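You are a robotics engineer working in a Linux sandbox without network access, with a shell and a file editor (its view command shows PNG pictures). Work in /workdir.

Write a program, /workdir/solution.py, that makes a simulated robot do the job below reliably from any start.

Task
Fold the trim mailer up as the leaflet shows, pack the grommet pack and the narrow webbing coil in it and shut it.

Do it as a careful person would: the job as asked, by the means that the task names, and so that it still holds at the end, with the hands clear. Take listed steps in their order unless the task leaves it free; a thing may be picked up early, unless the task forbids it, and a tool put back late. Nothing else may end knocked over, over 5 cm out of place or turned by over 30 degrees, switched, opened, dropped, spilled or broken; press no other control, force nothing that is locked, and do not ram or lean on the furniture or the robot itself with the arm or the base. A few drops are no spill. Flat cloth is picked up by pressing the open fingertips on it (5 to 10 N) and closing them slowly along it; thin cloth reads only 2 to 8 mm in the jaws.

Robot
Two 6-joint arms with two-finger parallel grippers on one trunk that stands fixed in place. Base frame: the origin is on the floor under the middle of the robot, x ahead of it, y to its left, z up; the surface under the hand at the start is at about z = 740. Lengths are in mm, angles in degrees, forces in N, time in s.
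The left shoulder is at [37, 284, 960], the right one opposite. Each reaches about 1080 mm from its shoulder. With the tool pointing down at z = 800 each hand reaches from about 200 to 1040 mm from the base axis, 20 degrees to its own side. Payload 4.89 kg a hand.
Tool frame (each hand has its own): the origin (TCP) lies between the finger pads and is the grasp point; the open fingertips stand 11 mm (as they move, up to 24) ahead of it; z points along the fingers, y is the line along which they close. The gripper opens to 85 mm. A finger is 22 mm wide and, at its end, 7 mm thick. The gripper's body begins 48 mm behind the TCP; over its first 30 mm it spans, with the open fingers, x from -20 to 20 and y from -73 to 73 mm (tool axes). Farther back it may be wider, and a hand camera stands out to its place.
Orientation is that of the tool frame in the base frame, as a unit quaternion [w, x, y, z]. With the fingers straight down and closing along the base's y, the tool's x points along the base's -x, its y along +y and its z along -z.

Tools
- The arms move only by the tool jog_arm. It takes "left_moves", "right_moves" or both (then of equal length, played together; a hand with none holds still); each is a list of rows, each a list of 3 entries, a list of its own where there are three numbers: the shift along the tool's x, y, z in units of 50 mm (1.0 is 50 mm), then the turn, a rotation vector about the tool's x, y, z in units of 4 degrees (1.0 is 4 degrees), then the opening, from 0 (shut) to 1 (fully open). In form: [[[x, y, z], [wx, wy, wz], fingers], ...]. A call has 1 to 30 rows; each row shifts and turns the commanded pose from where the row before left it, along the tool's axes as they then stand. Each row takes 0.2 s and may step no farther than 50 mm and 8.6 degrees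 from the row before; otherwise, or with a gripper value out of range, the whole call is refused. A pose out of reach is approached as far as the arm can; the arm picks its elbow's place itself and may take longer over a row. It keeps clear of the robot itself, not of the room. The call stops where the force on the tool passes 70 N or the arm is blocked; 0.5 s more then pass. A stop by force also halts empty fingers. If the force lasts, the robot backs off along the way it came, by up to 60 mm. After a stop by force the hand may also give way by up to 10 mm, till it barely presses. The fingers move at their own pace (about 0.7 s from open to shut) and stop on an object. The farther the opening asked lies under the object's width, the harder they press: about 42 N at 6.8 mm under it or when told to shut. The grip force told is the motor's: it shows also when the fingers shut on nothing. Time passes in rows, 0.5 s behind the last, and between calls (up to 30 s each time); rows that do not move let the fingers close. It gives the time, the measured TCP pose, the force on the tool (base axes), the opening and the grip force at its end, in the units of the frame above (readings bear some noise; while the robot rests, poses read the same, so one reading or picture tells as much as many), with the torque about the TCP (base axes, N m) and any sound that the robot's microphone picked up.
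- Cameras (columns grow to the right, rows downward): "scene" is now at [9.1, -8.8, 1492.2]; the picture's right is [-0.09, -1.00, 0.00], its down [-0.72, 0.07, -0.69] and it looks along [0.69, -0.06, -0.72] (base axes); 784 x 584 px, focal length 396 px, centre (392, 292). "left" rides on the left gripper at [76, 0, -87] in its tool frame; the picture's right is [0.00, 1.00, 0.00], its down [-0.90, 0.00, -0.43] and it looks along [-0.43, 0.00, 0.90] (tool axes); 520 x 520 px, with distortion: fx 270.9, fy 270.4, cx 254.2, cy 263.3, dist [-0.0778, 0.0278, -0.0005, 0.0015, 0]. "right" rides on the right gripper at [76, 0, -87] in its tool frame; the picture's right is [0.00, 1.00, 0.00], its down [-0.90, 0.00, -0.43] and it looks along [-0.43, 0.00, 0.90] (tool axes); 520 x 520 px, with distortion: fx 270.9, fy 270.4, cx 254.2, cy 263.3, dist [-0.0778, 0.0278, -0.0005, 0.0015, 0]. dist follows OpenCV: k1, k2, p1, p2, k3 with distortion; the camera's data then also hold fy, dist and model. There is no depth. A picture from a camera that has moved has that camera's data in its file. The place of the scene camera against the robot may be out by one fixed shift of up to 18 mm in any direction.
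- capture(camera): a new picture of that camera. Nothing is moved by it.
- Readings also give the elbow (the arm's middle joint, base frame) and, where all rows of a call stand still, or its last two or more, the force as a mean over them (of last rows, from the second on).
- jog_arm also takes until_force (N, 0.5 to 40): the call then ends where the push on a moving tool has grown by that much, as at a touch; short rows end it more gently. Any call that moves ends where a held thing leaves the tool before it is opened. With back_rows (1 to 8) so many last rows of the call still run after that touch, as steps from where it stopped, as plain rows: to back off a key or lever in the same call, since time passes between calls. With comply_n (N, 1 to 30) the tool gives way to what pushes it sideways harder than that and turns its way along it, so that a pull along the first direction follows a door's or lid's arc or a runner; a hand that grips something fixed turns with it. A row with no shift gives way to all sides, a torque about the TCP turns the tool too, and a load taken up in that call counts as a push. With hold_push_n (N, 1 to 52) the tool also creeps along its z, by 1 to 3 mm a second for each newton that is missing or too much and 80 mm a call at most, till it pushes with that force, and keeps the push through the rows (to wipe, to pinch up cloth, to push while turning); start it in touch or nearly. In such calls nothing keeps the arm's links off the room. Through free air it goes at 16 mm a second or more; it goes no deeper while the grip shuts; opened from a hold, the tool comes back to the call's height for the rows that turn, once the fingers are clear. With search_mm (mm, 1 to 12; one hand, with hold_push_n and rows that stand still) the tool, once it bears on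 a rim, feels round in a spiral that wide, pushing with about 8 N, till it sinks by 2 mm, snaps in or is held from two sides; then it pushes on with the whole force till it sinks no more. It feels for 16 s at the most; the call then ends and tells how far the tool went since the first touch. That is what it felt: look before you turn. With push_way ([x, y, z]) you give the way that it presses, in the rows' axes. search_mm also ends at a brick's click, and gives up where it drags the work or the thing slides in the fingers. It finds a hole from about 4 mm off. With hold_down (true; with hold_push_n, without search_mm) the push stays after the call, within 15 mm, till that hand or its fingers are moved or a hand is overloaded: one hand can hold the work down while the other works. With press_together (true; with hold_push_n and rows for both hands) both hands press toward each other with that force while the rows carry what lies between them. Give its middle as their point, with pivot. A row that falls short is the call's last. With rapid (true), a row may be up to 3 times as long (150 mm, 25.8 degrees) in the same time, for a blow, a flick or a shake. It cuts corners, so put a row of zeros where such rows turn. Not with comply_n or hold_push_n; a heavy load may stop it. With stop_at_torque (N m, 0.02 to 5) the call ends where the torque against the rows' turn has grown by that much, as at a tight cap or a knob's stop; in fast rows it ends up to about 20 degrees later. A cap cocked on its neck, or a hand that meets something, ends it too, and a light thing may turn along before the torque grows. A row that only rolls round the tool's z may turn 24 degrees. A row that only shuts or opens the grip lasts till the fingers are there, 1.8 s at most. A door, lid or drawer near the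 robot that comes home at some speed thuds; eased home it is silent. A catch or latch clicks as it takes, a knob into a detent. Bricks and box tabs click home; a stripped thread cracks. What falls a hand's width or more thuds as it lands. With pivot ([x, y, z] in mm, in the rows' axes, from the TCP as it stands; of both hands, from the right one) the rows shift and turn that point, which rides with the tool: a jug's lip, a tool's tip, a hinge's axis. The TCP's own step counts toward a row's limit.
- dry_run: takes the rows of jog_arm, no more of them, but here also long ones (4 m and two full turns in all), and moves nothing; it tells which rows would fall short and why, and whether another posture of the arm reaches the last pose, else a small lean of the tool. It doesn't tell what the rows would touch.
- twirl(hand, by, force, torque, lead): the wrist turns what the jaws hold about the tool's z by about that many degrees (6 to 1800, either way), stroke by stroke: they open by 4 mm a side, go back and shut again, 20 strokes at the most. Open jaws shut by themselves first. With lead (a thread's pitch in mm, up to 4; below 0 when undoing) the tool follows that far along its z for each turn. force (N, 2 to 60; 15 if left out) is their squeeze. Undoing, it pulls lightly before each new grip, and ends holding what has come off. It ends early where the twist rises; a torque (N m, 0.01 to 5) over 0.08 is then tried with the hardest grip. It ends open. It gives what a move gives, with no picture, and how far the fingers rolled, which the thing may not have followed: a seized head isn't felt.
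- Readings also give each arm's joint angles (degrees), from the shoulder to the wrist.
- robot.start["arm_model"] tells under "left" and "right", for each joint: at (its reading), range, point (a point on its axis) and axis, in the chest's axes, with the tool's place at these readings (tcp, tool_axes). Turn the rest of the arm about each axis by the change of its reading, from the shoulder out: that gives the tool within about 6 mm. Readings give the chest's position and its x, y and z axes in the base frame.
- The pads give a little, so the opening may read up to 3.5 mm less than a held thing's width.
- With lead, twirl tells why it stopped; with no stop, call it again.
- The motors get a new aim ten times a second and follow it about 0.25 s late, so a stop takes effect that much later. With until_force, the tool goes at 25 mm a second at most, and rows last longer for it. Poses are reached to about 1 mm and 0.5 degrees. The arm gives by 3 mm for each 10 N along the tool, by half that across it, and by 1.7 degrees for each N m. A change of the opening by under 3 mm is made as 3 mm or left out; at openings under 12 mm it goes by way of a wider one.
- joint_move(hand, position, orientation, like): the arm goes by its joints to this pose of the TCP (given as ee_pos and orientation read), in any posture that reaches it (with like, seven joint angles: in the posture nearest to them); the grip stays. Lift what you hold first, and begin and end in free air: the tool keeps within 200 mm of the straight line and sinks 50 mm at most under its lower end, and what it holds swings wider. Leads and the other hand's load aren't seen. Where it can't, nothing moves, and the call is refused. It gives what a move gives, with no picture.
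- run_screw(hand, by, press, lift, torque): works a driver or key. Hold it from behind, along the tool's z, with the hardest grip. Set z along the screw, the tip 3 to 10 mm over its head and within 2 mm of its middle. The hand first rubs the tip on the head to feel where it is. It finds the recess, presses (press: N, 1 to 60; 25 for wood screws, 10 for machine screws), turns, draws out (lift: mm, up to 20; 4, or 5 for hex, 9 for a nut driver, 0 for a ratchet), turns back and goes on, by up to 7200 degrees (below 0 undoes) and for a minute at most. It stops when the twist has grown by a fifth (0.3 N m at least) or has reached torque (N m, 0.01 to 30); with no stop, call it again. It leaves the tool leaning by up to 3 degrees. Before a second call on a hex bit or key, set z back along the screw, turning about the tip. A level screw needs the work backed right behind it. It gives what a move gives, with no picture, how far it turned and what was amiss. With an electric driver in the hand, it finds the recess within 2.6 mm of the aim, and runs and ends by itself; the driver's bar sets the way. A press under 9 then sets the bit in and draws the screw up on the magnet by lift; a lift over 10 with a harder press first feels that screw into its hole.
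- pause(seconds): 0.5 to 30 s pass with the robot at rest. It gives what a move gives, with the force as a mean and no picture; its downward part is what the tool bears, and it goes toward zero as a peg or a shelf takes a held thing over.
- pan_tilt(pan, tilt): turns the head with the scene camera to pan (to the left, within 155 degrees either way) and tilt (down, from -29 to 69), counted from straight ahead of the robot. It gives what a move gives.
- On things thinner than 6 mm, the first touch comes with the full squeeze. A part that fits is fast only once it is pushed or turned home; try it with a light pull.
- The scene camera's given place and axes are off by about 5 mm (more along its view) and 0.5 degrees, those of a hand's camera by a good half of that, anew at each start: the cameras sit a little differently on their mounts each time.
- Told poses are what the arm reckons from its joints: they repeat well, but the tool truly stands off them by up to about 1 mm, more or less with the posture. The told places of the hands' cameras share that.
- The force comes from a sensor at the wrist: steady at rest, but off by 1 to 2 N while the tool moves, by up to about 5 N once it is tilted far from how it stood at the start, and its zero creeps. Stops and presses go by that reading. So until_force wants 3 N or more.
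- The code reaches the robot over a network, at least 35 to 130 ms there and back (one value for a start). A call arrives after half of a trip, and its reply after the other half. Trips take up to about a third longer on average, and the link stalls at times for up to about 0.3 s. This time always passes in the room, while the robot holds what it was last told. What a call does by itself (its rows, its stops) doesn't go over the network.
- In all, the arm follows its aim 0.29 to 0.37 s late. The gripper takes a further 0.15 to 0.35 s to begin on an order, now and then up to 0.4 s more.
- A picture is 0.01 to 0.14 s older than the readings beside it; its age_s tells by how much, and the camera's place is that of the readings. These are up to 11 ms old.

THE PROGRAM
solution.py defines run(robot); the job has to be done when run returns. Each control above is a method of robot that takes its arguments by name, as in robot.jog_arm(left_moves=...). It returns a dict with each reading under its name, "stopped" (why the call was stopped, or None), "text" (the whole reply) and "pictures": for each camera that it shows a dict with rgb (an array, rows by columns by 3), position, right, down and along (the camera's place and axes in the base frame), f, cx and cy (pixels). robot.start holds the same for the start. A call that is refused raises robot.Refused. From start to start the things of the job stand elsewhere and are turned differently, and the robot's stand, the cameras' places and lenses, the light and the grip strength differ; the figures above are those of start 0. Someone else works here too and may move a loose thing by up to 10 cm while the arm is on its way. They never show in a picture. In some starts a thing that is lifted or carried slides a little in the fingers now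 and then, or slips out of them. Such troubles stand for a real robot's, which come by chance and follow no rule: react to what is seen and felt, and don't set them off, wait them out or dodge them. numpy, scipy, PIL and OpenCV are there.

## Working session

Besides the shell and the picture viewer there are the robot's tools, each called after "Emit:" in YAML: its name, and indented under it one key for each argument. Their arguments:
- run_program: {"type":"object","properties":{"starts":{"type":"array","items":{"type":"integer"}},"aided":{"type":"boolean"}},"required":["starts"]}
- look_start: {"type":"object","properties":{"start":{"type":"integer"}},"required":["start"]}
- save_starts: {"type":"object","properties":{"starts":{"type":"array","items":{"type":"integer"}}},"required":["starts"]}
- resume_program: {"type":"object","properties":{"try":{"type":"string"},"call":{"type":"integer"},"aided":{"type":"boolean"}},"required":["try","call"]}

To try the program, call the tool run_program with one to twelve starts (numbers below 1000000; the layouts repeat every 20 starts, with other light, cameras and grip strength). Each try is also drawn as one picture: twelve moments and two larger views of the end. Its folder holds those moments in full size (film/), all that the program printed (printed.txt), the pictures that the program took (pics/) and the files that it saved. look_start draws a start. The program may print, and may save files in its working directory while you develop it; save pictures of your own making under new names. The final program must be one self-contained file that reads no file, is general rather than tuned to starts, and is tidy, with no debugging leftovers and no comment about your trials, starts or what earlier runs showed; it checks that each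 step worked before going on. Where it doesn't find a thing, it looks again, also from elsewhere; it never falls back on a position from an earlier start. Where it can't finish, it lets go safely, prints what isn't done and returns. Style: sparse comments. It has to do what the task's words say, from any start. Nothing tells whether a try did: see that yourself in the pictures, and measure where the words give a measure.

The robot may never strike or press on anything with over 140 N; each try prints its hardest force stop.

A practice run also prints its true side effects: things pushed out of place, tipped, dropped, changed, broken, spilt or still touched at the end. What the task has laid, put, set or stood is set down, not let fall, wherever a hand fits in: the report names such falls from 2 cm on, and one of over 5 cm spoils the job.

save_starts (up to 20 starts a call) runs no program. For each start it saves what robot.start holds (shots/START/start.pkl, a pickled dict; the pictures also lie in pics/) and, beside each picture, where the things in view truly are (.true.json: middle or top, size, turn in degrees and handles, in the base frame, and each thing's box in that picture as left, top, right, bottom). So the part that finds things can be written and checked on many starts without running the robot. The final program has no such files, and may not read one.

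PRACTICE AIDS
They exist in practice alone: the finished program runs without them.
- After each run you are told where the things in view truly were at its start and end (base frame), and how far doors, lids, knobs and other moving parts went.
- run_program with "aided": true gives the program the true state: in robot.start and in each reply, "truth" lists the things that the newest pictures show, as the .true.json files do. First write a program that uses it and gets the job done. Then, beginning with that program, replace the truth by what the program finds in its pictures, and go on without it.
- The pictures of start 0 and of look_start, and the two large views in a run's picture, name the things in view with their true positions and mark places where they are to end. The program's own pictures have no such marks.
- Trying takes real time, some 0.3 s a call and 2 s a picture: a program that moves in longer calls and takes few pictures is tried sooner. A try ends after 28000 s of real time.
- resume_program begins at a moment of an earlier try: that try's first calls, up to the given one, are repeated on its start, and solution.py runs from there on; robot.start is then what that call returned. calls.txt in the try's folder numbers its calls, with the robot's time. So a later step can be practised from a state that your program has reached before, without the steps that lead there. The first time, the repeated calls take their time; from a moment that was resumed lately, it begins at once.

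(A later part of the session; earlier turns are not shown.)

Emit:
run_program:
  starts: [2000,2001,2002,2003,2004,2005,2006,2007,2008,2009]

```text
start 2000: the program ran to its end; ended at 561 s after 319 calls; force stops 0; side effects: none; picture: runs/061_start2000/film.png
truly, at the start (base frame, mm): trim mailer middle [695.0, -43.0, 741.0], turned -82.0 degrees; grommet pack middle [831.0, -257.0, 748.0], turned -155.0 degrees; trim mailer inside top [699.0, -43.0, 743.0], turned -82.0 degrees; narrow webbing coil middle [815.0, 198.0, 748.0], turned -17.0 degrees; trim mailer left inner wall middle [669.0, 141.0, 741.0], turned to 0.0 degrees (shut 90.0, open 0.0); trim mailer left wall top middle [673.0, 110.0, 741.0], turned to 0.0 degrees (shut 90.0, open 0.0); trim mailer left outer wall middle [678.0, 78.0, 741.0], turned to -0.0 degrees (shut 90.0, open 0.0); trim mailer left front ear middle [596.0, 58.0, 741.0], turned to -0.0 degrees (shut 90.0, open 0.0); trim mailer left back ear middle [762.0, 82.0, 741.0], turned to 0.0 degrees (shut 90.0, open 0.0); trim mailer right inner wall middle [722.0, -228.0, 741.0], turned to 0.0 degrees (shut 90.0, open 0.0); trim mailer right wall top middle [718.0, -197.0, 741.0], turned to 0.0 degrees (shut 90.0, open 0.0); trim mailer right front ear middle [628.0, -169.0, 741.0], turned to -0.0 degrees (shut 90.0, open 0.0); trim mailer right outer wall middle [713.0, -164.0, 741.0], turned to -0.0 degrees (shut 90.0, open 0.0); trim mailer left lid wing middle [849.0, 83.0, 741.0], turned to 0.0 degrees (shut 90.0, open 0.0); trim mailer right back ear middle [795.0, -145.0, 741.0], turned to 0.0 degrees (shut 90.0, open 0.0); trim mailer front wall middle [611.0, -55.0, 741.0], turned to 0.0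 degrees (shut 90.0, open 0.0)
truly, at the end (base frame, mm): trim mailer middle [655.0, 0.0, 741.0], turned -89.0 degrees; trim mailer right wall top middle [656.0, -90.0, 799.0], turned to 92.2 degrees (shut 90.0, open 0.0); trim mailer left wall top middle [654.0, 90.0, 799.0], turned to 91.9 degrees (shut 90.0, open 0.0); trim mailer right outer wall middle [656.0, -93.0, 771.0], turned to 89.5 degrees (shut 90.0, open 0.0); trim mailer left outer wall middle [654.0, 94.0, 771.0], turned to 89.5 degrees (shut 90.0, open 0.0); trim mailer right lid wing middle [656.0, -82.0, 777.0], turned to 89.8 degrees (shut 90.0, open 0.0); trim mailer right inner wall middle [656.0, -86.0, 771.0], turned to 87.1 degrees (shut 90.0, open 0.0); trim mailer left lid wing middle [655.0, 83.0, 777.0], turned to 88.9 degrees (shut 90.0, open 0.0); trim mailer left inner wall middle [655.0, 87.0, 771.0], turned to 87.4 degrees (shut 90.0, open 0.0); trim mailer lid middle [656.0, 0.0, 798.0], turned to 90.3 degrees (shut 90.0, open 0.0); trim mailer tuck flap middle [601.0, 0.0, 771.0], turned to 89.3 degrees (shut 90.0, open 0.0); trim mailer front wall middle [598.0, 0.0, 770.0], turned to 89.2 degrees (shut 90.0, open 0.0); trim mailer back wall middle [711.0, 1.0, 771.0], turned to 91.2 degrees (shut 90.0, open 0.0)
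truly, parts that move: trim mailer left inner wall turns from 90 (shut) to 0 (open) degrees: 0 at the start, 0 to 110.7 on the way, 87.4 at the end; trim mailer left wall top turns from 90 (shut) to 0 (open) degrees: 0 at the start, 0 to 93.5 on the way, 91.9 at the end; trim mailer left outer wall turns from 90 (shut) to 0 (open) degrees: -0 at the start, -0 to 90.5 on the way, 89.5 at the end; trim mailer left front ear turns from 90 (shut) to 0 (open) degrees: -0 at the start, -11.2 to 159.1 on the way, 89.5 at the end; trim mailer left back ear turns from 90 (shut) to 0 (open) degrees: 0 at the start, -0.7 to 158.6 on the way, 89.5 at the end; trim mailer right inner wall turns from 90 (shut) to 0 (open) degrees: 0 at the start, 0 to 109.7 on the way, 87.1 at the end; trim mailer right wall top turns from 90 (shut) to 0 (open) degrees: 0 at the start, 0 to 98.8 on the way, 92.2 at the end; trim mailer right front ear turns from 90 (shut) to 0 (open) degrees: -0 at the start, -11.2 to 156 on the way, 89.5 at the end
The webbing coil is 80 mm from where it was seen before.

start 2001: the program ran to its end; ended at 521 s after 310 calls; force stops 0; side effects: none; picture: runs/061_start2001/film.png
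truly, at the start (base frame, mm): trim mailer middle [669.0, -23.0, 741.0], turned -100.0 degrees; grommet pack middle [828.0, -299.0, 748.0], turned 153.0 degrees; trim mailer inside top [673.0, -24.0, 743.0], turned -100.0 degrees; narrow webbing coil middle [876.0, 176.0, 748.0], turned 48.0 degrees; trim mailer left inner wall middle [703.0, 161.0, 741.0], turned to 0.0 degrees (shut 90.0, open 0.0); trim mailer left front ear middle [607.0, 105.0, 741.0], turned to -0.0 degrees (shut 90.0, open 0.0); trim mailer left wall top middle [697.0, 129.0, 741.0], turned to 0.0 degrees (shut 90.0, open 0.0); trim mailer right inner wall middle [635.0, -206.0, 741.0], turned to 0.0 degrees (shut 90.0, open 0.0); trim mailer right wall top middle [641.0, -175.0, 741.0], turned to 0.0 degrees (shut 90.0, open 0.0); trim mailer left outer wall middle [691.0, 98.0, 741.0], turned to -0.0 degrees (shut 90.0, open 0.0); trim mailer right outer wall middle [647.0, -143.0, 741.0], turned to -0.0 degrees (shut 90.0, open 0.0); trim mailer right front ear middle [566.0, -120.0, 741.0], turned to -0.0 degrees (shut 90.0, open 0.0); trim mailer right back ear middle [731.0, -151.0, 741.0], turned to 0.0 degrees (shut 90.0, open 0.0); trim mailer left back ear middle [773.0, 75.0, 741.0], turned to 0.0 degrees (shut 90.0, open 0.0); trim mailer front wall middle [585.0, -7.0, 741.0], turned to 0.0 degrees (shut 90.0, open 0.0); trim mailer right lid wing middle [818.0, -155.0, 741.0], turned to 0.0 degrees (shut 90.0, open 0.0)
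truly, at the end (base frame, mm): trim mailer middle [652.0, 3.0, 741.0], turned -89.0 degrees; trim mailer right wall top middle [653.0, -87.0, 799.0], turned to 91.7 degrees (shut 90.0, open 0.0); trim mailer left wall top middle [650.0, 93.0, 799.0], turned to 91.9 degrees (shut 90.0, open 0.0); trim mailer right outer wall middle [653.0, -90.0, 771.0], turned to 89.5 degrees (shut 90.0, open 0.0); trim mailer left outer wall middle [650.0, 97.0, 771.0], turned to 89.5 degrees (shut 90.0, open 0.0); trim mailer right lid wing middle [652.0, -79.0, 778.0], turned to 88.8 degrees (shut 90.0, open 0.0); trim mailer right inner wall middle [653.0, -83.0, 771.0], turned to 87.6 degrees (shut 90.0, open 0.0); trim mailer left lid wing middle [650.0, 86.0, 778.0], turned to 88.9 degrees (shut 90.0, open 0.0); trim mailer left inner wall middle [650.0, 90.0, 771.0], turned to 87.4 degrees (shut 90.0, open 0.0); trim mailer lid middle [652.0, 3.0, 799.0], turned to 88.8 degrees (shut 90.0, open 0.0); trim mailer tuck flap middle [598.0, 2.0, 774.0], turned to 90.8 degrees (shut 90.0, open 0.0); trim mailer front wall middle [595.0, 2.0, 770.0], turned to 89.2 degrees (shut 90.0, open 0.0); trim mailer back wall middle [707.0, 4.0, 771.0], turned to 91.2 degrees (shut 90.0, open 0.0)
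truly, parts that move: trim mailer left inner wall turns from 90 (shut) to 0 (open) degrees: 0 at the start, 0 to 114.1 on the way, 87.4 at the end; trim mailer left front ear turns from 90 (shut) to 0 (open) degrees: -0 at the start, -8.5 to 159.7 on the way, 89.5 at the end; trim mailer left wall top turns from 90 (shut) to 0 (open) degrees: 0 at the start, 0 to 93.7 on the way, 91.9 at the end; trim mailer right inner wall turns from 90 (shut) to 0 (open) degrees: 0 at the start, -0.1 to 110.9 on the way, 87.6 at the end; trim mailer right wall top turns from 90 (shut) to 0 (open) degrees: 0 at the start, -0.1 to 99.4 on the way, 91.7 at the end; trim mailer left outer wall turns from 90 (shut) to 0 (open) degrees: -0 at the start, -0 to 90.6 on the way, 89.5 at the end; trim mailer right outer wall turns from 90 (shut) to 0 (open) degrees: -0 at the start, -0 to 90.5 on the way, 89.5 at the end; trim mailer right front ear turns from 90 (shut) to 0 (open) degrees: -0 at the start, -8.5 to 160 on the way, 89.5 at the end
The webbing coil is 66 mm from where it was seen before.

start 2002: the program ran to its end; ended at 559 s after 316 calls; force stops 0; side effects: none; picture: runs/061_start2002/film.png
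truly, at the start (base frame, mm): trim mailer middle [691.0, -113.0, 741.0], turned -114.0 degrees; grommet pack middle [939.0, -340.0, 748.0], turned 178.0 degrees; trim mailer inside top [695.0, -114.0, 743.0], turned -114.0 degrees; narrow webbing coil middle [795.0, 180.0, 748.0], turned 158.0 degrees; trim mailer left front ear middle [662.0, 26.0, 741.0], turned to -0.0 degrees (shut 90.0, open 0.0); trim mailer front wall middle [614.0, -78.0, 741.0], turned to 0.0 degrees (shut 90.0, open 0.0); trim mailer right inner wall middle [614.0, -283.0, 741.0], turned to 0.0 degrees (shut 90.0, open 0.0); trim mailer right wall top middle [628.0, -254.0, 741.0], turned to 0.0 degrees (shut 90.0, open 0.0); trim mailer left outer wall middle [742.0, -1.0, 741.0], turned to -0.0 degrees (shut 90.0, open 0.0); trim mailer left wall top middle [755.0, 28.0, 741.0], turned to 0.0 degrees (shut 90.0, open 0.0); trim mailer left inner wall middle [768.0, 57.0, 741.0], turned to 0.0 degrees (shut 90.0, open 0.0); trim mailer right outer wall middle [641.0, -224.0, 741.0], turned to -0.0 degrees (shut 90.0, open 0.0); trim mailer right front ear middle [567.0, -183.0, 741.0], turned to -0.0 degrees (shut 90.0, open 0.0); trim mailer right back ear middle [721.0, -252.0, 741.0], turned to 0.0 degrees (shut 90.0, open 0.0); trim mailer left back ear middle [815.0, -43.0, 741.0], turned to 0.0 degrees (shut 90.0, open 0.0); trim mailer back wall middle [769.0, -148.0, 741.0], turned to -0.0 degrees (shut 90.0, open 0.0)
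truly, at the end (base frame, mm): trim mailer middle [656.0, -2.0, 741.0], turned -90.0 degrees; trim mailer right wall top middle [656.0, -92.0, 799.0], turned to 92.3 degrees (shut 90.0, open 0.0); trim mailer left wall top middle [656.0, 89.0, 800.0], turned to 88.9 degrees (shut 90.0, open 0.0); trim mailer right outer wall middle [656.0, -95.0, 771.0], turned to 89.5 degrees (shut 90.0, open 0.0); trim mailer left outer wall middle [656.0, 92.0, 771.0], turned to 89.5 degrees (shut 90.0, open 0.0); trim mailer right lid wing middle [656.0, -84.0, 778.0], turned to 88.9 degrees (shut 90.0, open 0.0); trim mailer left lid wing middle [655.0, 81.0, 778.0], turned to 88.9 degrees (shut 90.0, open 0.0); trim mailer right inner wall middle [656.0, -88.0, 771.0], turned to 87.0 degrees (shut 90.0, open 0.0); trim mailer left inner wall middle [656.0, 85.0, 771.0], turned to 90.4 degrees (shut 90.0, open 0.0); trim mailer lid middle [656.0, -2.0, 799.0], turned to 89.5 degrees (shut 90.0, open 0.0); trim mailer tuck flap middle [602.0, -2.0, 773.0], turned to 90.1 degrees (shut 90.0, open 0.0); trim mailer front wall middle [599.0, -2.0, 770.0], turned to 89.2 degrees (shut 90.0, open 0.0); trim mailer back wall middle [712.0, -1.0, 771.0], turned to 91.2 degrees (shut 90.0, open 0.0)
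truly, parts that move: trim mailer left front ear turns from 90 (shut) to 0 (open) degrees: -0 at the start, -11.4 to 158.2 on the way, 89.5 at the end; trim mailer front wall turns from 90 (shut) to 0 (open) degrees: 0 at the start, -2.8 to 140.3 on the way, 89.2 at the end; trim mailer right inner wall turns from 90 (shut) to 0 (open) degrees: 0 at the start, 0 to 110.7 on the way, 87 at the end; trim mailer right wall top turns from 90 (shut) to 0 (open) degrees: 0 at the start, 0 to 99.4 on the way, 92.3 at the end; trim mailer left outer wall turns from 90 (shut) to 0 (open) degrees: -0 at the start, -0 to 90.7 on the way, 89.5 at the end; trim mailer left wall top turns from 90 (shut) to 0 (open) degrees: 0 at the start, 0 to 91 on the way, 88.9 at the end; trim mailer left inner wall turns from 90 (shut) to 0 (open) degrees: 0 at the start, 0 to 114.4 on the way, 90.4 at the end; trim mailer right outer wall turns from 90 (shut) to 0 (open) degrees: -0 at the start, -0 to 90.5 on the way, 89.5 at the end

start 2003: the program ran to its end; ended at 517 s after 288 calls; force stops 0; side effects: none; picture: runs/061_start2003/film.png
truly, at the start (base frame, mm): trim mailer middle [705.0, -85.0, 741.0], turned -101.0 degrees; grommet pack middle [852.0, -490.0, 748.0], turned -106.0 degrees; trim mailer inside top [709.0, -85.0, 743.0], turned -101.0 degrees; narrow webbing coil middle [878.0, 192.0, 748.0], turned -110.0 degrees; trim mailer right inner wall middle [670.0, -268.0, 741.0], turned to 0.0 degrees (shut 90.0, open 0.0); trim mailer left inner wall middle [739.0, 99.0, 741.0], turned to 0.0 degrees (shut 90.0, open 0.0); trim mailer right wall top middle [676.0, -237.0, 741.0], turned to 0.0 degrees (shut 90.0, open 0.0); trim mailer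 left wall top middle [733.0, 68.0, 741.0], turned to 0.0 degrees (shut 90.0, open 0.0); trim mailer left front ear middle [643.0, 44.0, 741.0], turned to -0.0 degrees (shut 90.0, open 0.0); trim mailer right outer wall middle [682.0, -205.0, 741.0], turned to -0.0 degrees (shut 90.0, open 0.0); trim mailer right back ear middle [766.0, -213.0, 741.0], turned to 0.0 degrees (shut 90.0, open 0.0); trim mailer left outer wall middle [727.0, 36.0, 741.0], turned to -0.0 degrees (shut 90.0, open 0.0); trim mailer right lid wing middle [853.0, -217.0, 741.0], turned to 0.0 degrees (shut 90.0, open 0.0); trim mailer right front ear middle [601.0, -182.0, 741.0], turned to -0.0 degrees (shut 90.0, open 0.0); trim mailer left back ear middle [809.0, 13.0, 741.0], turned to 0.0 degrees (shut 90.0, open 0.0); trim mailer front wall middle [621.0, -69.0, 741.0], turned to 0.0 degrees (shut 90.0, open 0.0)
truly, at the end (base frame, mm): trim mailer middle [656.0, 5.0, 741.0], turned -88.0 degrees; trim mailer right wall top middle [659.0, -85.0, 799.0], turned to 92.4 degrees (shut 90.0, open 0.0); trim mailer left wall top middle [653.0, 95.0, 800.0], turned to 89.2 degrees (shut 90.0, open 0.0); trim mailer right outer wall middle [659.0, -89.0, 771.0], turned to 89.5 degrees (shut 90.0, open 0.0); trim mailer left outer wall middle [653.0, 98.0, 771.0], turned to 89.5 degrees (shut 90.0, open 0.0); trim mailer right lid wing middle [658.0, -77.0, 778.0], turned to 88.9 degrees (shut 90.0, open 0.0); trim mailer right inner wall middle [659.0, -81.0, 771.0], turned to 86.9 degrees (shut 90.0, open 0.0); trim mailer left lid wing middle [652.0, 87.0, 778.0], turned to 88.9 degrees (shut 90.0, open 0.0); trim mailer left inner wall middle [653.0, 91.0, 771.0], turned to 90.1 degrees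 (shut 90.0, open 0.0); trim mailer lid middle [656.0, 5.0, 799.0], turned to 89.3 degrees (shut 90.0, open 0.0); trim mailer tuck flap middle [602.0, 3.0, 773.0], turned to 90.3 degrees (shut 90.0, open 0.0); trim mailer front wall middle [599.0, 3.0, 770.0], turned to 89.2 degrees (shut 90.0, open 0.0); trim mailer back wall middle [712.0, 7.0, 771.0], turned to 91.2 degrees (shut 90.0, open 0.0)
truly, parts that move: trim mailer right inner wall turns from 90 (shut) to 0 (open) degrees: 0 at the start, 0 to 109.6 on the way, 86.9 at the end; trim mailer left inner wall turns from 90 (shut) to 0 (open) degrees: 0 at the start, 0 to 112.5 on the way, 90.1 at the end; trim mailer right wall top turns from 90 (shut) to 0 (open) degrees: 0 at the start, 0 to 99.3 on the way, 92.4 at the end; trim mailer left wall top turns from 90 (shut) to 0 (open) degrees: 0 at the start, 0 to 91.3 on the way, 89.2 at the end; trim mailer left front ear turns from 90 (shut) to 0 (open) degrees: -0 at the start, -10.2 to 159.4 on the way, 89.5 at the end; trim mailer right outer wall turns from 90 (shut) to 0 (open) degrees: -0 at the start, -0 to 90.5 on the way, 89.5 at the end; trim mailer right back ear turns from 90 (shut) to 0 (open) degrees: 0 at the start, -12.6 to 155.6 on the way, 89.5 at the end; trim mailer left outer wall turns from 90 (shut) to 0 (open) degrees: -0 at the start, -0 to 90.5 on the way, 89.5 at the end

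start 2004: the program ran to its end; ended at 599 s after 362 calls; force stops 0; side effects: none; picture: runs/061_start2004/film.png
truly, at the start (base frame, mm): trim mailer middle [796.0, 55.0, 741.0], turned 159.0 degrees; grommet pack middle [925.0, -329.0, 748.0], turned 6.0 degrees; trim mailer inside top [795.0, 51.0, 743.0], turned 159.0 degrees; narrow webbing coil middle [871.0, 224.0, 748.0], turned -90.0 degrees; trim mailer right inner wall middle [622.0, 120.0, 741.0], turned to 0.0 degrees (shut 90.0, open 0.0); trim mailer right wall top middle [651.0, 109.0, 741.0], turned to 0.0 degrees (shut 90.0, open 0.0); trim mailer tuck flap middle [709.0, -179.0, 741.0], turned to -0.0 degrees (shut 90.0, open 0.0); trim mailer right outer wall middle [682.0, 98.0, 741.0], turned to -0.0 degrees (shut 90.0, open 0.0); trim mailer right front ear middle [719.0, 174.0, 741.0], turned to -0.0 degrees (shut 90.0, open 0.0); trim mailer right back ear middle [659.0, 16.0, 741.0], turned to 0.0 degrees (shut 90.0, open 0.0); trim mailer right lid wing middle [640.0, -69.0, 741.0], turned to 0.0 degrees (shut 90.0, open 0.0); trim mailer lid middle [737.0, -104.0, 741.0], turned to -0.0 degrees (shut 90.0, open 0.0); trim mailer left lid wing middle [833.0, -141.0, 741.0], turned to 0.0 degrees (shut 90.0, open 0.0); trim mailer front wall middle [826.0, 134.0, 741.0], turned to 0.0 degrees (shut 90.0, open 0.0); trim mailer back wall middle [766.0, -26.0, 741.0], turned to -0.0 degrees (shut 90.0, open 0.0)
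truly, at the end (base frame, mm): trim mailer middle [658.0, 1.0, 741.0], turned -89.0 degrees; trim mailer right wall top middle [659.0, -90.0, 799.0], turned to 91.6 degrees (shut 90.0, open 0.0); trim mailer left wall top middle [657.0, 91.0, 799.0], turned to 90.6 degrees (shut 90.0, open 0.0); trim mailer right outer wall middle [660.0, -93.0, 771.0], turned to 89.5 degrees (shut 90.0, open 0.0); trim mailer left outer wall middle [657.0, 94.0, 771.0], turned to 89.5 degrees (shut 90.0, open 0.0); trim mailer right lid wing middle [659.0, -82.0, 778.0], turned to 89.1 degrees (shut 90.0, open 0.0); trim mailer left lid wing middle [656.0, 83.0, 778.0], turned to 88.9 degrees (shut 90.0, open 0.0); trim mailer right inner wall middle [659.0, -86.0, 771.0], turned to 87.7 degrees (shut 90.0, open 0.0); trim mailer left inner wall middle [657.0, 87.0, 771.0], turned to 88.7 degrees (shut 90.0, open 0.0); trim mailer lid middle [659.0, 1.0, 799.0], turned to 89.0 degrees (shut 90.0, open 0.0); trim mailer tuck flap middle [604.0, 0.0, 774.0], turned to 90.6 degrees (shut 90.0, open 0.0); trim mailer front wall middle [601.0, 0.0, 770.0], turned to 89.2 degrees (shut 90.0, open 0.0); trim mailer back wall middle [714.0, 1.0, 771.0], turned to 91.1 degrees (shut 90.0, open 0.0)
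truly, parts that move: trim mailer right inner wall turns from 90 (shut) to 0 (open) degrees: 0 at the start, 0 to 110.2 on the way, 87.7 at the end; trim mailer right wall top turns from 90 (shut) to 0 (open) degrees: 0 at the start, 0 to 99.4 on the way, 91.6 at the end; trim mailer tuck flap turns from 90 (shut) to 0 (open) degrees: -0 at the start, -0.5 to 121.2 on the way, 90.6 at the end; trim mailer right outer wall turns from 90 (shut) to 0 (open) degrees: -0 at the start, -0 to 90.5 on the way, 89.5 at the end; trim mailer right front ear turns from 90 (shut) to 0 (open) degrees: -0 at the start, -12.4 to 158.2 on the way, 89.5 at the end; trim mailer right back ear turns from 90 (shut) to 0 (open) degrees: 0 at the start, -12.4 to 157.1 on the way, 89.5 at the end; trim mailer right lid wing turns from 90 (shut) to 0 (open) degrees: 0 at the start, 0 to 156.5 on the way, 89.1 at the end; trim mailer lid turns from 90 (shut) to 0 (open) degrees: -0 at the start, -3.9 to 89 on the way, 89 at the end

start 2005: the program ran to its end; ended at 541 s after 305 calls; force stops 0; side effects: none; picture: runs/061_start2005/film.png
truly, at the start (base frame, mm): trim mailer middle [690.0, 30.0, 741.0], turned -90.0 degrees; grommet pack middle [751.0, -246.0, 748.0], turned 20.0 degrees; trim mailer inside top [694.0, 30.0, 743.0], turned -90.0 degrees; narrow webbing coil middle [818.0, 324.0, 748.0], turned -70.0 degrees; trim mailer left inner wall middle [691.0, 216.0, 741.0], turned to 0.0 degrees (shut 90.0, open 0.0); trim mailer right front ear middle [606.0, -85.0, 741.0], turned to -0.0 degrees (shut 90.0, open 0.0); trim mailer left wall top middle [691.0, 185.0, 741.0], turned to 0.0 degrees (shut 90.0, open 0.0); trim mailer right inner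 wall middle [689.0, -157.0, 741.0], turned to 0.0 degrees (shut 90.0, open 0.0); trim mailer right wall top middle [690.0, -125.0, 741.0], turned to 0.0 degrees (shut 90.0, open 0.0); trim mailer left outer wall middle [691.0, 152.0, 741.0], turned to -0.0 degrees (shut 90.0, open 0.0); trim mailer left front ear middle [606.0, 145.0, 741.0], turned to -0.0 degrees (shut 90.0, open 0.0); trim mailer right outer wall middle [690.0, -93.0, 741.0], turned to -0.0 degrees (shut 90.0, open 0.0); trim mailer front wall middle [605.0, 30.0, 741.0], turned to 0.0 degrees (shut 90.0, open 0.0); trim mailer left back ear middle [775.0, 144.0, 741.0], turned to 0.0 degrees (shut 90.0, open 0.0); trim mailer right back ear middle [774.0, -85.0, 741.0], turned to 0.0 degrees (shut 90.0, open 0.0); trim mailer left lid wing middle [861.0, 132.0, 741.0], turned to 0.0 degrees (shut 90.0, open 0.0)
truly, at the end (base frame, mm): trim mailer middle [656.0, 2.0, 741.0], turned -88.0 degrees; trim mailer right wall top middle [658.0, -88.0, 799.0], turned to 92.4 degrees (shut 90.0, open 0.0); trim mailer left wall top middle [653.0, 92.0, 799.0], turned to 91.4 degrees (shut 90.0, open 0.0); trim mailer right outer wall middle [658.0, -91.0, 771.0], turned to 89.5 degrees (shut 90.0, open 0.0); trim mailer left outer wall middle [653.0, 96.0, 771.0], turned to 89.5 degrees (shut 90.0, open 0.0); trim mailer right lid wing middle [657.0, -80.0, 778.0], turned to 88.9 degrees (shut 90.0, open 0.0); trim mailer left lid wing middle [653.0, 85.0, 778.0], turned to 88.9 degrees (shut 90.0, open 0.0); trim mailer right inner wall middle [658.0, -84.0, 771.0], turned to 86.9 degrees (shut 90.0, open 0.0); trim mailer left inner wall middle [653.0, 89.0, 771.0], turned to 87.9 degrees (shut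 90.0, open 0.0); trim mailer lid middle [656.0, 2.0, 799.0], turned to 88.9 degrees (shut 90.0, open 0.0); trim mailer tuck flap middle [602.0, 1.0, 774.0], turned to 90.7 degrees (shut 90.0, open 0.0); trim mailer front wall middle [599.0, 1.0, 770.0], turned to 89.2 degrees (shut 90.0, open 0.0); trim mailer back wall middle [711.0, 4.0, 771.0], turned to 91.2 degrees (shut 90.0, open 0.0)
truly, parts that move: trim mailer left inner wall turns from 90 (shut) to 0 (open) degrees: 0 at the start, 0 to 113.7 on the way, 87.9 at the end; trim mailer right front ear turns from 90 (shut) to 0 (open) degrees: -0 at the start, -10.6 to 160.4 on the way, 89.5 at the end; trim mailer left wall top turns from 90 (shut) to 0 (open) degrees: 0 at the start, 0 to 93.8 on the way, 91.4 at the end; trim mailer right inner wall turns from 90 (shut) to 0 (open) degrees: 0 at the start, 0 to 110.2 on the way, 86.9 at the end; trim mailer right wall top turns from 90 (shut) to 0 (open) degrees: 0 at the start, 0 to 99.3 on the way, 92.4 at the end; trim mailer left outer wall turns from 90 (shut) to 0 (open) degrees: -0 at the start, -0 to 90.6 on the way, 89.5 at the end; trim mailer left front ear turns from 90 (shut) to 0 (open) degrees: -0 at the start, -10.6 to 159.7 on the way, 89.5 at the end; trim mailer right outer wall turns from 90 (shut) to 0 (open) degrees: -0 at the start, -0 to 90.6 on the way, 89.5 at the end

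start 2006: the program ran to its end; ended at 594 s after 360 calls; force stops 1, the hardest at 70 N; side effects: to box lid is still touched; to box flap is still touched; picture: runs/061_start2006/film.png
truly, at the start (base frame, mm): trim mailer middle [683.0, 57.0, 741.0], turned -96.0 degrees; grommet pack middle [725.0, -352.0, 748.0], turned -121.0 degrees; trim mailer inside top [687.0, 57.0, 743.0], turned -96.0 degrees; narrow webbing coil middle [827.0, 286.0, 748.0], turned 138.0 degrees; trim mailer left inner wall middle [702.0, 243.0, 741.0], turned to 0.0 degrees (shut 90.0, open 0.0); trim mailer left wall top middle [699.0, 211.0, 741.0], turned to 0.0 degrees (shut 90.0, open 0.0); trim mailer left outer wall middle [695.0, 179.0, 741.0], turned to -0.0 degrees (shut 90.0, open 0.0); trim mailer left back ear middle [778.0, 163.0, 741.0], turned to 0.0 degrees (shut 90.0, open 0.0); trim mailer left front ear middle [611.0, 180.0, 741.0], turned to -0.0 degrees (shut 90.0, open 0.0); trim mailer right front ear middle [588.0, -49.0, 741.0], turned to -0.0 degrees (shut 90.0, open 0.0); trim mailer right inner wall middle [665.0, -129.0, 741.0], turned to 0.0 degrees (shut 90.0, open 0.0); trim mailer right wall top middle [668.0, -97.0, 741.0], turned to 0.0 degrees (shut 90.0, open 0.0); trim mailer left lid wing middle [863.0, 143.0, 741.0], turned to 0.0 degrees (shut 90.0, open 0.0); trim mailer right outer wall middle [671.0, -65.0, 741.0], turned to -0.0 degrees (shut 90.0, open 0.0); trim mailer back wall middle [768.0, 48.0, 741.0], turned to -0.0 degrees (shut 90.0, open 0.0); trim mailer front wall middle [598.0, 65.0, 741.0], turned to 0.0 degrees (shut 90.0, open 0.0)
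truly, at the end (base frame, mm): trim mailer middle [577.0, 216.0, 741.0], turned 2.0 degrees; grommet pack middle [613.0, 226.0, 751.0], turned 10.0 degrees; trim mailer inside top [577.0, 220.0, 743.0], turned 2.0 degrees; narrow webbing coil middle [534.0, 214.0, 751.0], turned -112.0 degrees; trim mailer tuck flap middle [577.0, 236.0, 892.0], turned to 118.6 degrees (shut 90.0, open 0.0); trim mailer lid middle [576.0, 265.0, 854.0], turned to 10.1 degrees (shut 90.0, open 0.0); trim mailer left lid wing middle [494.0, 241.0, 851.0], turned to 89.9 degrees (shut 90.0, open 0.0); trim mailer right lid wing middle [658.0, 247.0, 851.0], turned to 91.3 degrees (shut 90.0, open 0.0); trim mailer back wall middle [575.0, 273.0, 771.0], turned to 89.3 degrees (shut 90.0, open 0.0); trim mailer right wall top middle [668.0, 220.0, 800.0], turned to 90.4 degrees (shut 90.0, open 0.0); trim mailer left inner wall middle [467.0, 212.0, 796.0], turned to 77.2 degrees (shut 90.0, open 0.0); trim mailer left back ear middle [486.0, 245.0, 769.0], turned to 89.5 degrees (shut 90.0, open 0.0); trim mailer front wall middle [579.0, 160.0, 770.0], turned to 89.8 degrees (shut 90.0, open 0.0); trim mailer right inner wall middle [664.0, 220.0, 771.0], turned to 88.9 degrees (shut 90.0, open 0.0); trim mailer right outer wall middle [671.0, 220.0, 771.0], turned to 89.5 degrees (shut 90.0, open 0.0); trim mailer left front ear middle [489.0, 181.0, 769.0], turned to 89.7 degrees (shut 90.0, open 0.0)
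truly, parts that move: trim mailer left inner wall turns from 90 (shut) to 0 (open) degrees: 0 at the start, 0 to 118.6 on the way, 77.2 at the end; trim mailer left wall top turns from 90 (shut) to 0 (open) degrees: 0 at the start, 0 to 79.1 on the way, 41.5 at the end; trim mailer left outer wall turns from 90 (shut) to 0 (open) degrees: -0 at the start, -0 to 90.7 on the way, 42 at the end; trim mailer left back ear turns from 90 (shut) to 0 (open) degrees: 0 at the start, -0.9 to 157.8 on the way, 89.5 at the end; trim mailer left front ear turns from 90 (shut) to 0 (open) degrees: -0 at the start, -10 to 157.6 on the way, 89.7 at the end; trim mailer right front ear turns from 90 (shut) to 0 (open) degrees: -0 at the start, -10 to 157.8 on the way, 89.5 at the end; trim mailer right inner wall turns from 90 (shut) to 0 (open) degrees: 0 at the start, 0 to 115.3 on the way, 88.9 at the end; trim mailer right wall top turns from 90 (shut) to 0 (open) degrees: 0 at the start, 0 to 93.7 on the way, 90.4 at the end
Trying to shut the lid: stopped in row 6 (left hand): the force on the tool passed its limit at 70 N (the readings are from after the stop); the commanded pose is now the measured one.
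Stopped: the mailer was not seen in a shape that it could have. Not done: shut the lid.

start 2007: the program ran to its end; ended at 519 s after 308 calls; force stops 0; side effects: none; picture: runs/061_start2007/film.png
truly, at the start (base frame, mm): trim mailer middle [709.0, 98.0, 741.0], turned -57.0 degrees; grommet pack middle [955.0, -186.0, 748.0], turned -112.0 degrees; trim mailer inside top [712.0, 100.0, 743.0], turned -57.0 degrees; narrow webbing coil middle [813.0, 382.0, 748.0], turned 9.0 degrees; trim mailer left inner wall middle [607.0, 254.0, 741.0], turned to 0.0 degrees (shut 90.0, open 0.0); trim mailer left wall top middle [624.0, 228.0, 741.0], turned to 0.0 degrees (shut 90.0, open 0.0); trim mailer left outer wall middle [642.0, 200.0, 741.0], turned to -0.0 degrees (shut 90.0, open 0.0); trim mailer left back ear middle [717.0, 240.0, 741.0], turned to 0.0 degrees (shut 90.0, open 0.0); trim mailer left front ear middle [576.0, 148.0, 741.0], turned to -0.0 degrees (shut 90.0, open 0.0); trim mailer left lid wing middle [795.0, 277.0, 741.0], turned to 0.0 degrees (shut 90.0, open 0.0); trim mailer back wall middle [781.0, 144.0, 741.0], turned to -0.0 degrees (shut 90.0, open 0.0); trim mailer front wall middle [637.0, 51.0, 741.0], turned to 0.0 degrees (shut 90.0, open 0.0); trim mailer lid middle [851.0, 190.0, 741.0], turned to -0.0 degrees (shut 90.0, open 0.0); trim mailer tuck flap middle [918.0, 234.0, 741.0], turned to -0.0 degrees (shut 90.0, open 0.0); trim mailer right front ear middle [701.0, -44.0, 741.0], turned to -0.0 degrees (shut 90.0, open 0.0); trim mailer right back ear middle [842.0, 47.0, 741.0], turned to 0.0 degrees (shut 90.0, open 0.0)
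truly, at the end (base frame, mm): trim mailer middle [654.0, 4.0, 741.0], turned -90.0 degrees; trim mailer right wall top middle [655.0, -86.0, 799.0], turned to 92.2 degrees (shut 90.0, open 0.0); trim mailer left wall top middle [654.0, 94.0, 799.0], turned to 91.0 degrees (shut 90.0, open 0.0); trim mailer right outer wall middle [655.0, -89.0, 771.0], turned to 89.5 degrees (shut 90.0, open 0.0); trim mailer left outer wall middle [654.0, 98.0, 771.0], turned to 89.5 degrees (shut 90.0, open 0.0); trim mailer right lid wing middle [654.0, -78.0, 777.0], turned to 89.3 degrees (shut 90.0, open 0.0); trim mailer left lid wing middle [654.0, 87.0, 777.0], turned to 88.9 degrees (shut 90.0, open 0.0); trim mailer right inner wall middle [655.0, -82.0, 771.0], turned to 87.1 degrees (shut 90.0, open 0.0); trim mailer left inner wall middle [654.0, 90.0, 771.0], turned to 88.3 degrees (shut 90.0, open 0.0); trim mailer lid middle [655.0, 4.0, 799.0], turned to 89.7 degrees (shut 90.0, open 0.0); trim mailer tuck flap middle [600.0, 4.0, 772.0], turned to 89.9 degrees (shut 90.0, open 0.0); trim mailer front wall middle [597.0, 4.0, 770.0], turned to 89.2 degrees (shut 90.0, open 0.0); trim mailer back wall middle [710.0, 4.0, 771.0], turned to 91.2 degrees (shut 90.0, open 0.0)
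truly, parts that move: trim mailer left inner wall turns from 90 (shut) to 0 (open) degrees: 0 at the start, 0 to 110.1 on the way, 88.3 at the end; trim mailer left wall top turns from 90 (shut) to 0 (open) degrees: 0 at the start, 0 to 92.6 on the way, 91 at the end; trim mailer left outer wall turns from 90 (shut) to 0 (open) degrees: -0 at the start, -0 to 90.6 on the way, 89.5 at the end; trim mailer left back ear turns from 90 (shut) to 0 (open) degrees: 0 at the start, -0.9 to 158.7 on the way, 89.5 at the end; trim mailer left front ear turns from 90 (shut) to 0 (open) degrees: -0 at the start, -12.1 to 160.3 on the way, 89.5 at the end; trim mailer left lid wing turns from 90 (shut) to 0 (open) degrees: 0 at the start, 0 to 149.9 on the way, 88.9 at the end; trim mailer back wall turns from 90 (shut) to 0 (open) degrees: -0 at the start, -0.2 to 141.1 on the way, 91.2 at the end; trim mailer front wall turns from 90 (shut) to 0 (open) degrees: 0 at the start, -2.9 to 140.6 on the way, 89.2 at the end
The grommet pack is 88 mm from where it was seen before.

start 2008: the program ran to its end; ended at 512 s after 303 calls; force stops 0; side effects: none; picture: runs/061_start2008/film.png
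truly, at the start (base frame, mm): trim mailer middle [717.0, -42.0, 741.0], turned -105.0 degrees; grommet pack middle [783.0, -232.0, 748.0], turned -83.0 degrees; trim mailer inside top [720.0, -43.0, 743.0], turned -105.0 degrees; narrow webbing coil middle [910.0, 322.0, 748.0], turned 166.0 degrees; trim mailer left front ear middle [665.0, 91.0, 741.0], turned to -0.0 degrees (shut 90.0, open 0.0); trim mailer left inner wall middle [765.0, 139.0, 741.0], turned to 0.0 degrees (shut 90.0, open 0.0); trim mailer left wall top middle [756.0, 108.0, 741.0], turned to 0.0 degrees (shut 90.0, open 0.0); trim mailer left outer wall middle [748.0, 77.0, 741.0], turned to -0.0 degrees (shut 90.0, open 0.0); trim mailer right inner wall middle [668.0, -222.0, 741.0], turned to 0.0 degrees (shut 90.0, open 0.0); trim mailer right wall top middle [677.0, -191.0, 741.0], turned to 0.0 degrees (shut 90.0, open 0.0); trim mailer front wall middle [634.0, -20.0, 741.0], turned to 0.0 degrees (shut 90.0, open 0.0); trim mailer right outer wall middle [685.0, -160.0, 741.0], turned to -0.0 degrees (shut 90.0, open 0.0); trim mailer right front ear middle [606.0, -131.0, 741.0], turned to -0.0 degrees (shut 90.0, open 0.0); trim mailer right back ear middle [768.0, -174.0, 741.0], turned to 0.0 degrees (shut 90.0, open 0.0); trim mailer left back ear middle [827.0, 47.0, 741.0], turned to 0.0 degrees (shut 90.0, open 0.0); trim mailer right lid wing middle [855.0, -185.0, 741.0], turned to 0.0 degrees (shut 90.0, open 0.0)
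truly, at the end (base frame, mm): trim mailer middle [658.0, 0.0, 741.0], turned -90.0 degrees; trim mailer right wall top middle [659.0, -90.0, 799.0], turned to 92.1 degrees (shut 90.0, open 0.0); trim mailer left wall top middle [658.0, 90.0, 799.0], turned to 92.0 degrees (shut 90.0, open 0.0); trim mailer right outer wall middle [659.0, -93.0, 771.0], turned to 89.5 degrees (shut 90.0, open 0.0); trim mailer left outer wall middle [658.0, 94.0, 771.0], turned to 89.5 degrees (shut 90.0, open 0.0); trim mailer right lid wing middle [659.0, -82.0, 778.0], turned to 88.9 degrees (shut 90.0, open 0.0); trim mailer left lid wing middle [658.0, 83.0, 778.0], turned to 88.9 degrees (shut 90.0, open 0.0); trim mailer right inner wall middle [659.0, -86.0, 771.0], turned to 87.2 degrees (shut 90.0, open 0.0); trim mailer left inner wall middle [658.0, 87.0, 771.0], turned to 87.3 degrees (shut 90.0, open 0.0); trim mailer lid middle [659.0, 0.0, 799.0], turned to 89.1 degrees (shut 90.0, open 0.0); trim mailer tuck flap middle [605.0, 0.0, 773.0], turned to 90.5 degrees (shut 90.0, open 0.0); trim mailer front wall middle [602.0, 0.0, 770.0], turned to 89.2 degrees (shut 90.0, open 0.0); trim mailer back wall middle [714.0, 0.0, 771.0], turned to 91.2 degrees (shut 90.0, open 0.0)
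truly, parts that move: trim mailer left front ear turns from 90 (shut) to 0 (open) degrees: -0 at the start, -9.7 to 158.4 on the way, 89.5 at the end; trim mailer left inner wall turns from 90 (shut) to 0 (open) degrees: 0 at the start, 0 to 110.3 on the way, 87.3 at the end; trim mailer left wall top turns from 90 (shut) to 0 (open) degrees: 0 at the start, 0 to 94.1 on the way, 92 at the end; trim mailer left outer wall turns from 90 (shut) to 0 (open) degrees: -0 at the start, -0 to 90.6 on the way, 89.5 at the end; trim mailer right inner wall turns from 90 (shut) to 0 (open) degrees: 0 at the start, 0 to 108.7 on the way, 87.2 at the end; trim mailer right wall top turns from 90 (shut) to 0 (open) degrees: 0 at the start, 0 to 99.4 on the way, 92.1 at the end; trim mailer front wall turns from 90 (shut) to 0 (open) degrees: 0 at the start, -3.1 to 139.5 on the way, 89.2 at the end; trim mailer right outer wall turns from 90 (shut) to 0 (open) degrees: -0 at the start, -0 to 90.4 on the way, 89.5 at the end

start 2009: the program ran to its end; ended at 575 s after 338 calls; force stops 0; side effects: none; picture: runs/061_start2009/film.png
truly, at the start (base frame, mm): trim mailer middle [756.0, 97.0, 741.0], turned 140.0 degrees; grommet pack middle [970.0, -309.0, 748.0], turned -40.0 degrees; trim mailer inside top [753.0, 94.0, 743.0], turned 140.0 degrees; narrow webbing coil middle [902.0, 260.0, 748.0], turned -57.0 degrees; trim mailer right front ear middle [723.0, 236.0, 741.0], turned to -0.0 degrees (shut 90.0, open 0.0); trim mailer right inner wall middle [614.0, 218.0, 741.0], turned to 0.0 degrees (shut 90.0, open 0.0); trim mailer right wall top middle [638.0, 198.0, 741.0], turned to 0.0 degrees (shut 90.0, open 0.0); trim mailer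 right outer wall middle [663.0, 177.0, 741.0], turned to -0.0 degrees (shut 90.0, open 0.0); trim mailer tuck flap middle [594.0, -93.0, 741.0], turned to -0.0 degrees (shut 90.0, open 0.0); trim mailer right back ear middle [614.0, 108.0, 741.0], turned to 0.0 degrees (shut 90.0, open 0.0); trim mailer front wall middle [811.0, 162.0, 741.0], turned to 0.0 degrees (shut 90.0, open 0.0); trim mailer left lid wing middle [724.0, -99.0, 741.0], turned to 0.0 degrees (shut 90.0, open 0.0); trim mailer lid middle [646.0, -32.0, 741.0], turned to -0.0 degrees (shut 90.0, open 0.0); trim mailer back wall middle [700.0, 32.0, 741.0], turned to -0.0 degrees (shut 90.0, open 0.0); trim mailer right lid wing middle [567.0, 35.0, 741.0], turned to 0.0 degrees (shut 90.0, open 0.0); trim mailer left back ear middle [789.0, -41.0, 741.0], turned to 0.0 degrees (shut 90.0, open 0.0)
truly, at the end (base frame, mm): trim mailer middle [660.0, 5.0, 741.0], turned -88.0 degrees; trim mailer right wall top middle [664.0, -85.0, 799.0], turned to 92.7 degrees (shut 90.0, open 0.0); trim mailer left wall top middle [656.0, 96.0, 799.0], turned to 91.0 degrees (shut 90.0, open 0.0); trim mailer right outer wall middle [664.0, -88.0, 771.0], turned to 89.5 degrees (shut 90.0, open 0.0); trim mailer left outer wall middle [656.0, 99.0, 771.0], turned to 89.5 degrees (shut 90.0, open 0.0); trim mailer right lid wing middle [663.0, -77.0, 777.0], turned to 88.9 degrees (shut 90.0, open 0.0); trim mailer right inner wall middle [664.0, -81.0, 771.0], turned to 86.6 degrees (shut 90.0, open 0.0); trim mailer left lid wing middle [656.0, 88.0, 777.0], turned to 88.9 degrees (shut 90.0, open 0.0); trim mailer left inner wall middle [656.0, 92.0, 771.0], turned to 88.3 degrees (shut 90.0, open 0.0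); trim mailer lid middle [660.0, 5.0, 799.0], turned to 89.7 degrees (shut 90.0, open 0.0); trim mailer tuck flap middle [606.0, 3.0, 772.0], turned to 89.9 degrees (shut 90.0, open 0.0); trim mailer front wall middle [603.0, 3.0, 770.0], turned to 89.2 degrees (shut 90.0, open 0.0); trim mailer back wall middle [716.0, 8.0, 771.0], turned to 91.1 degrees (shut 90.0, open 0.0)
truly, parts that move: trim mailer right front ear turns from 90 (shut) to 0 (open) degrees: -0 at the start, -9.1 to 159 on the way, 89.5 at the end; trim mailer right inner wall turns from 90 (shut) to 0 (open) degrees: 0 at the start, 0 to 109.9 on the way, 86.6 at the end; trim mailer right wall top turns from 90 (shut) to 0 (open) degrees: 0 at the start, 0 to 99.4 on the way, 92.7 at the end; trim mailer right outer wall turns from 90 (shut) to 0 (open) degrees: -0 at the start, -0 to 90.5 on the way, 89.5 at the end; trim mailer tuck flap turns from 90 (shut) to 0 (open) degrees: -0 at the start, -0.4 to 117 on the way, 89.9 at the end; trim mailer right back ear turns from 90 (shut) to 0 (open) degrees: 0 at the start, -12.6 to 154.9 on the way, 89.5 at the end; trim mailer front wall turns from 90 (shut) to 0 (open) degrees: 0 at the start, -3 to 139.2 on the way, 89.2 at the end; trim mailer left lid wing turns from 90 (shut) to 0 (open) degrees: 0 at the start, 0 to 151 on the way, 88.9 at the end
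```

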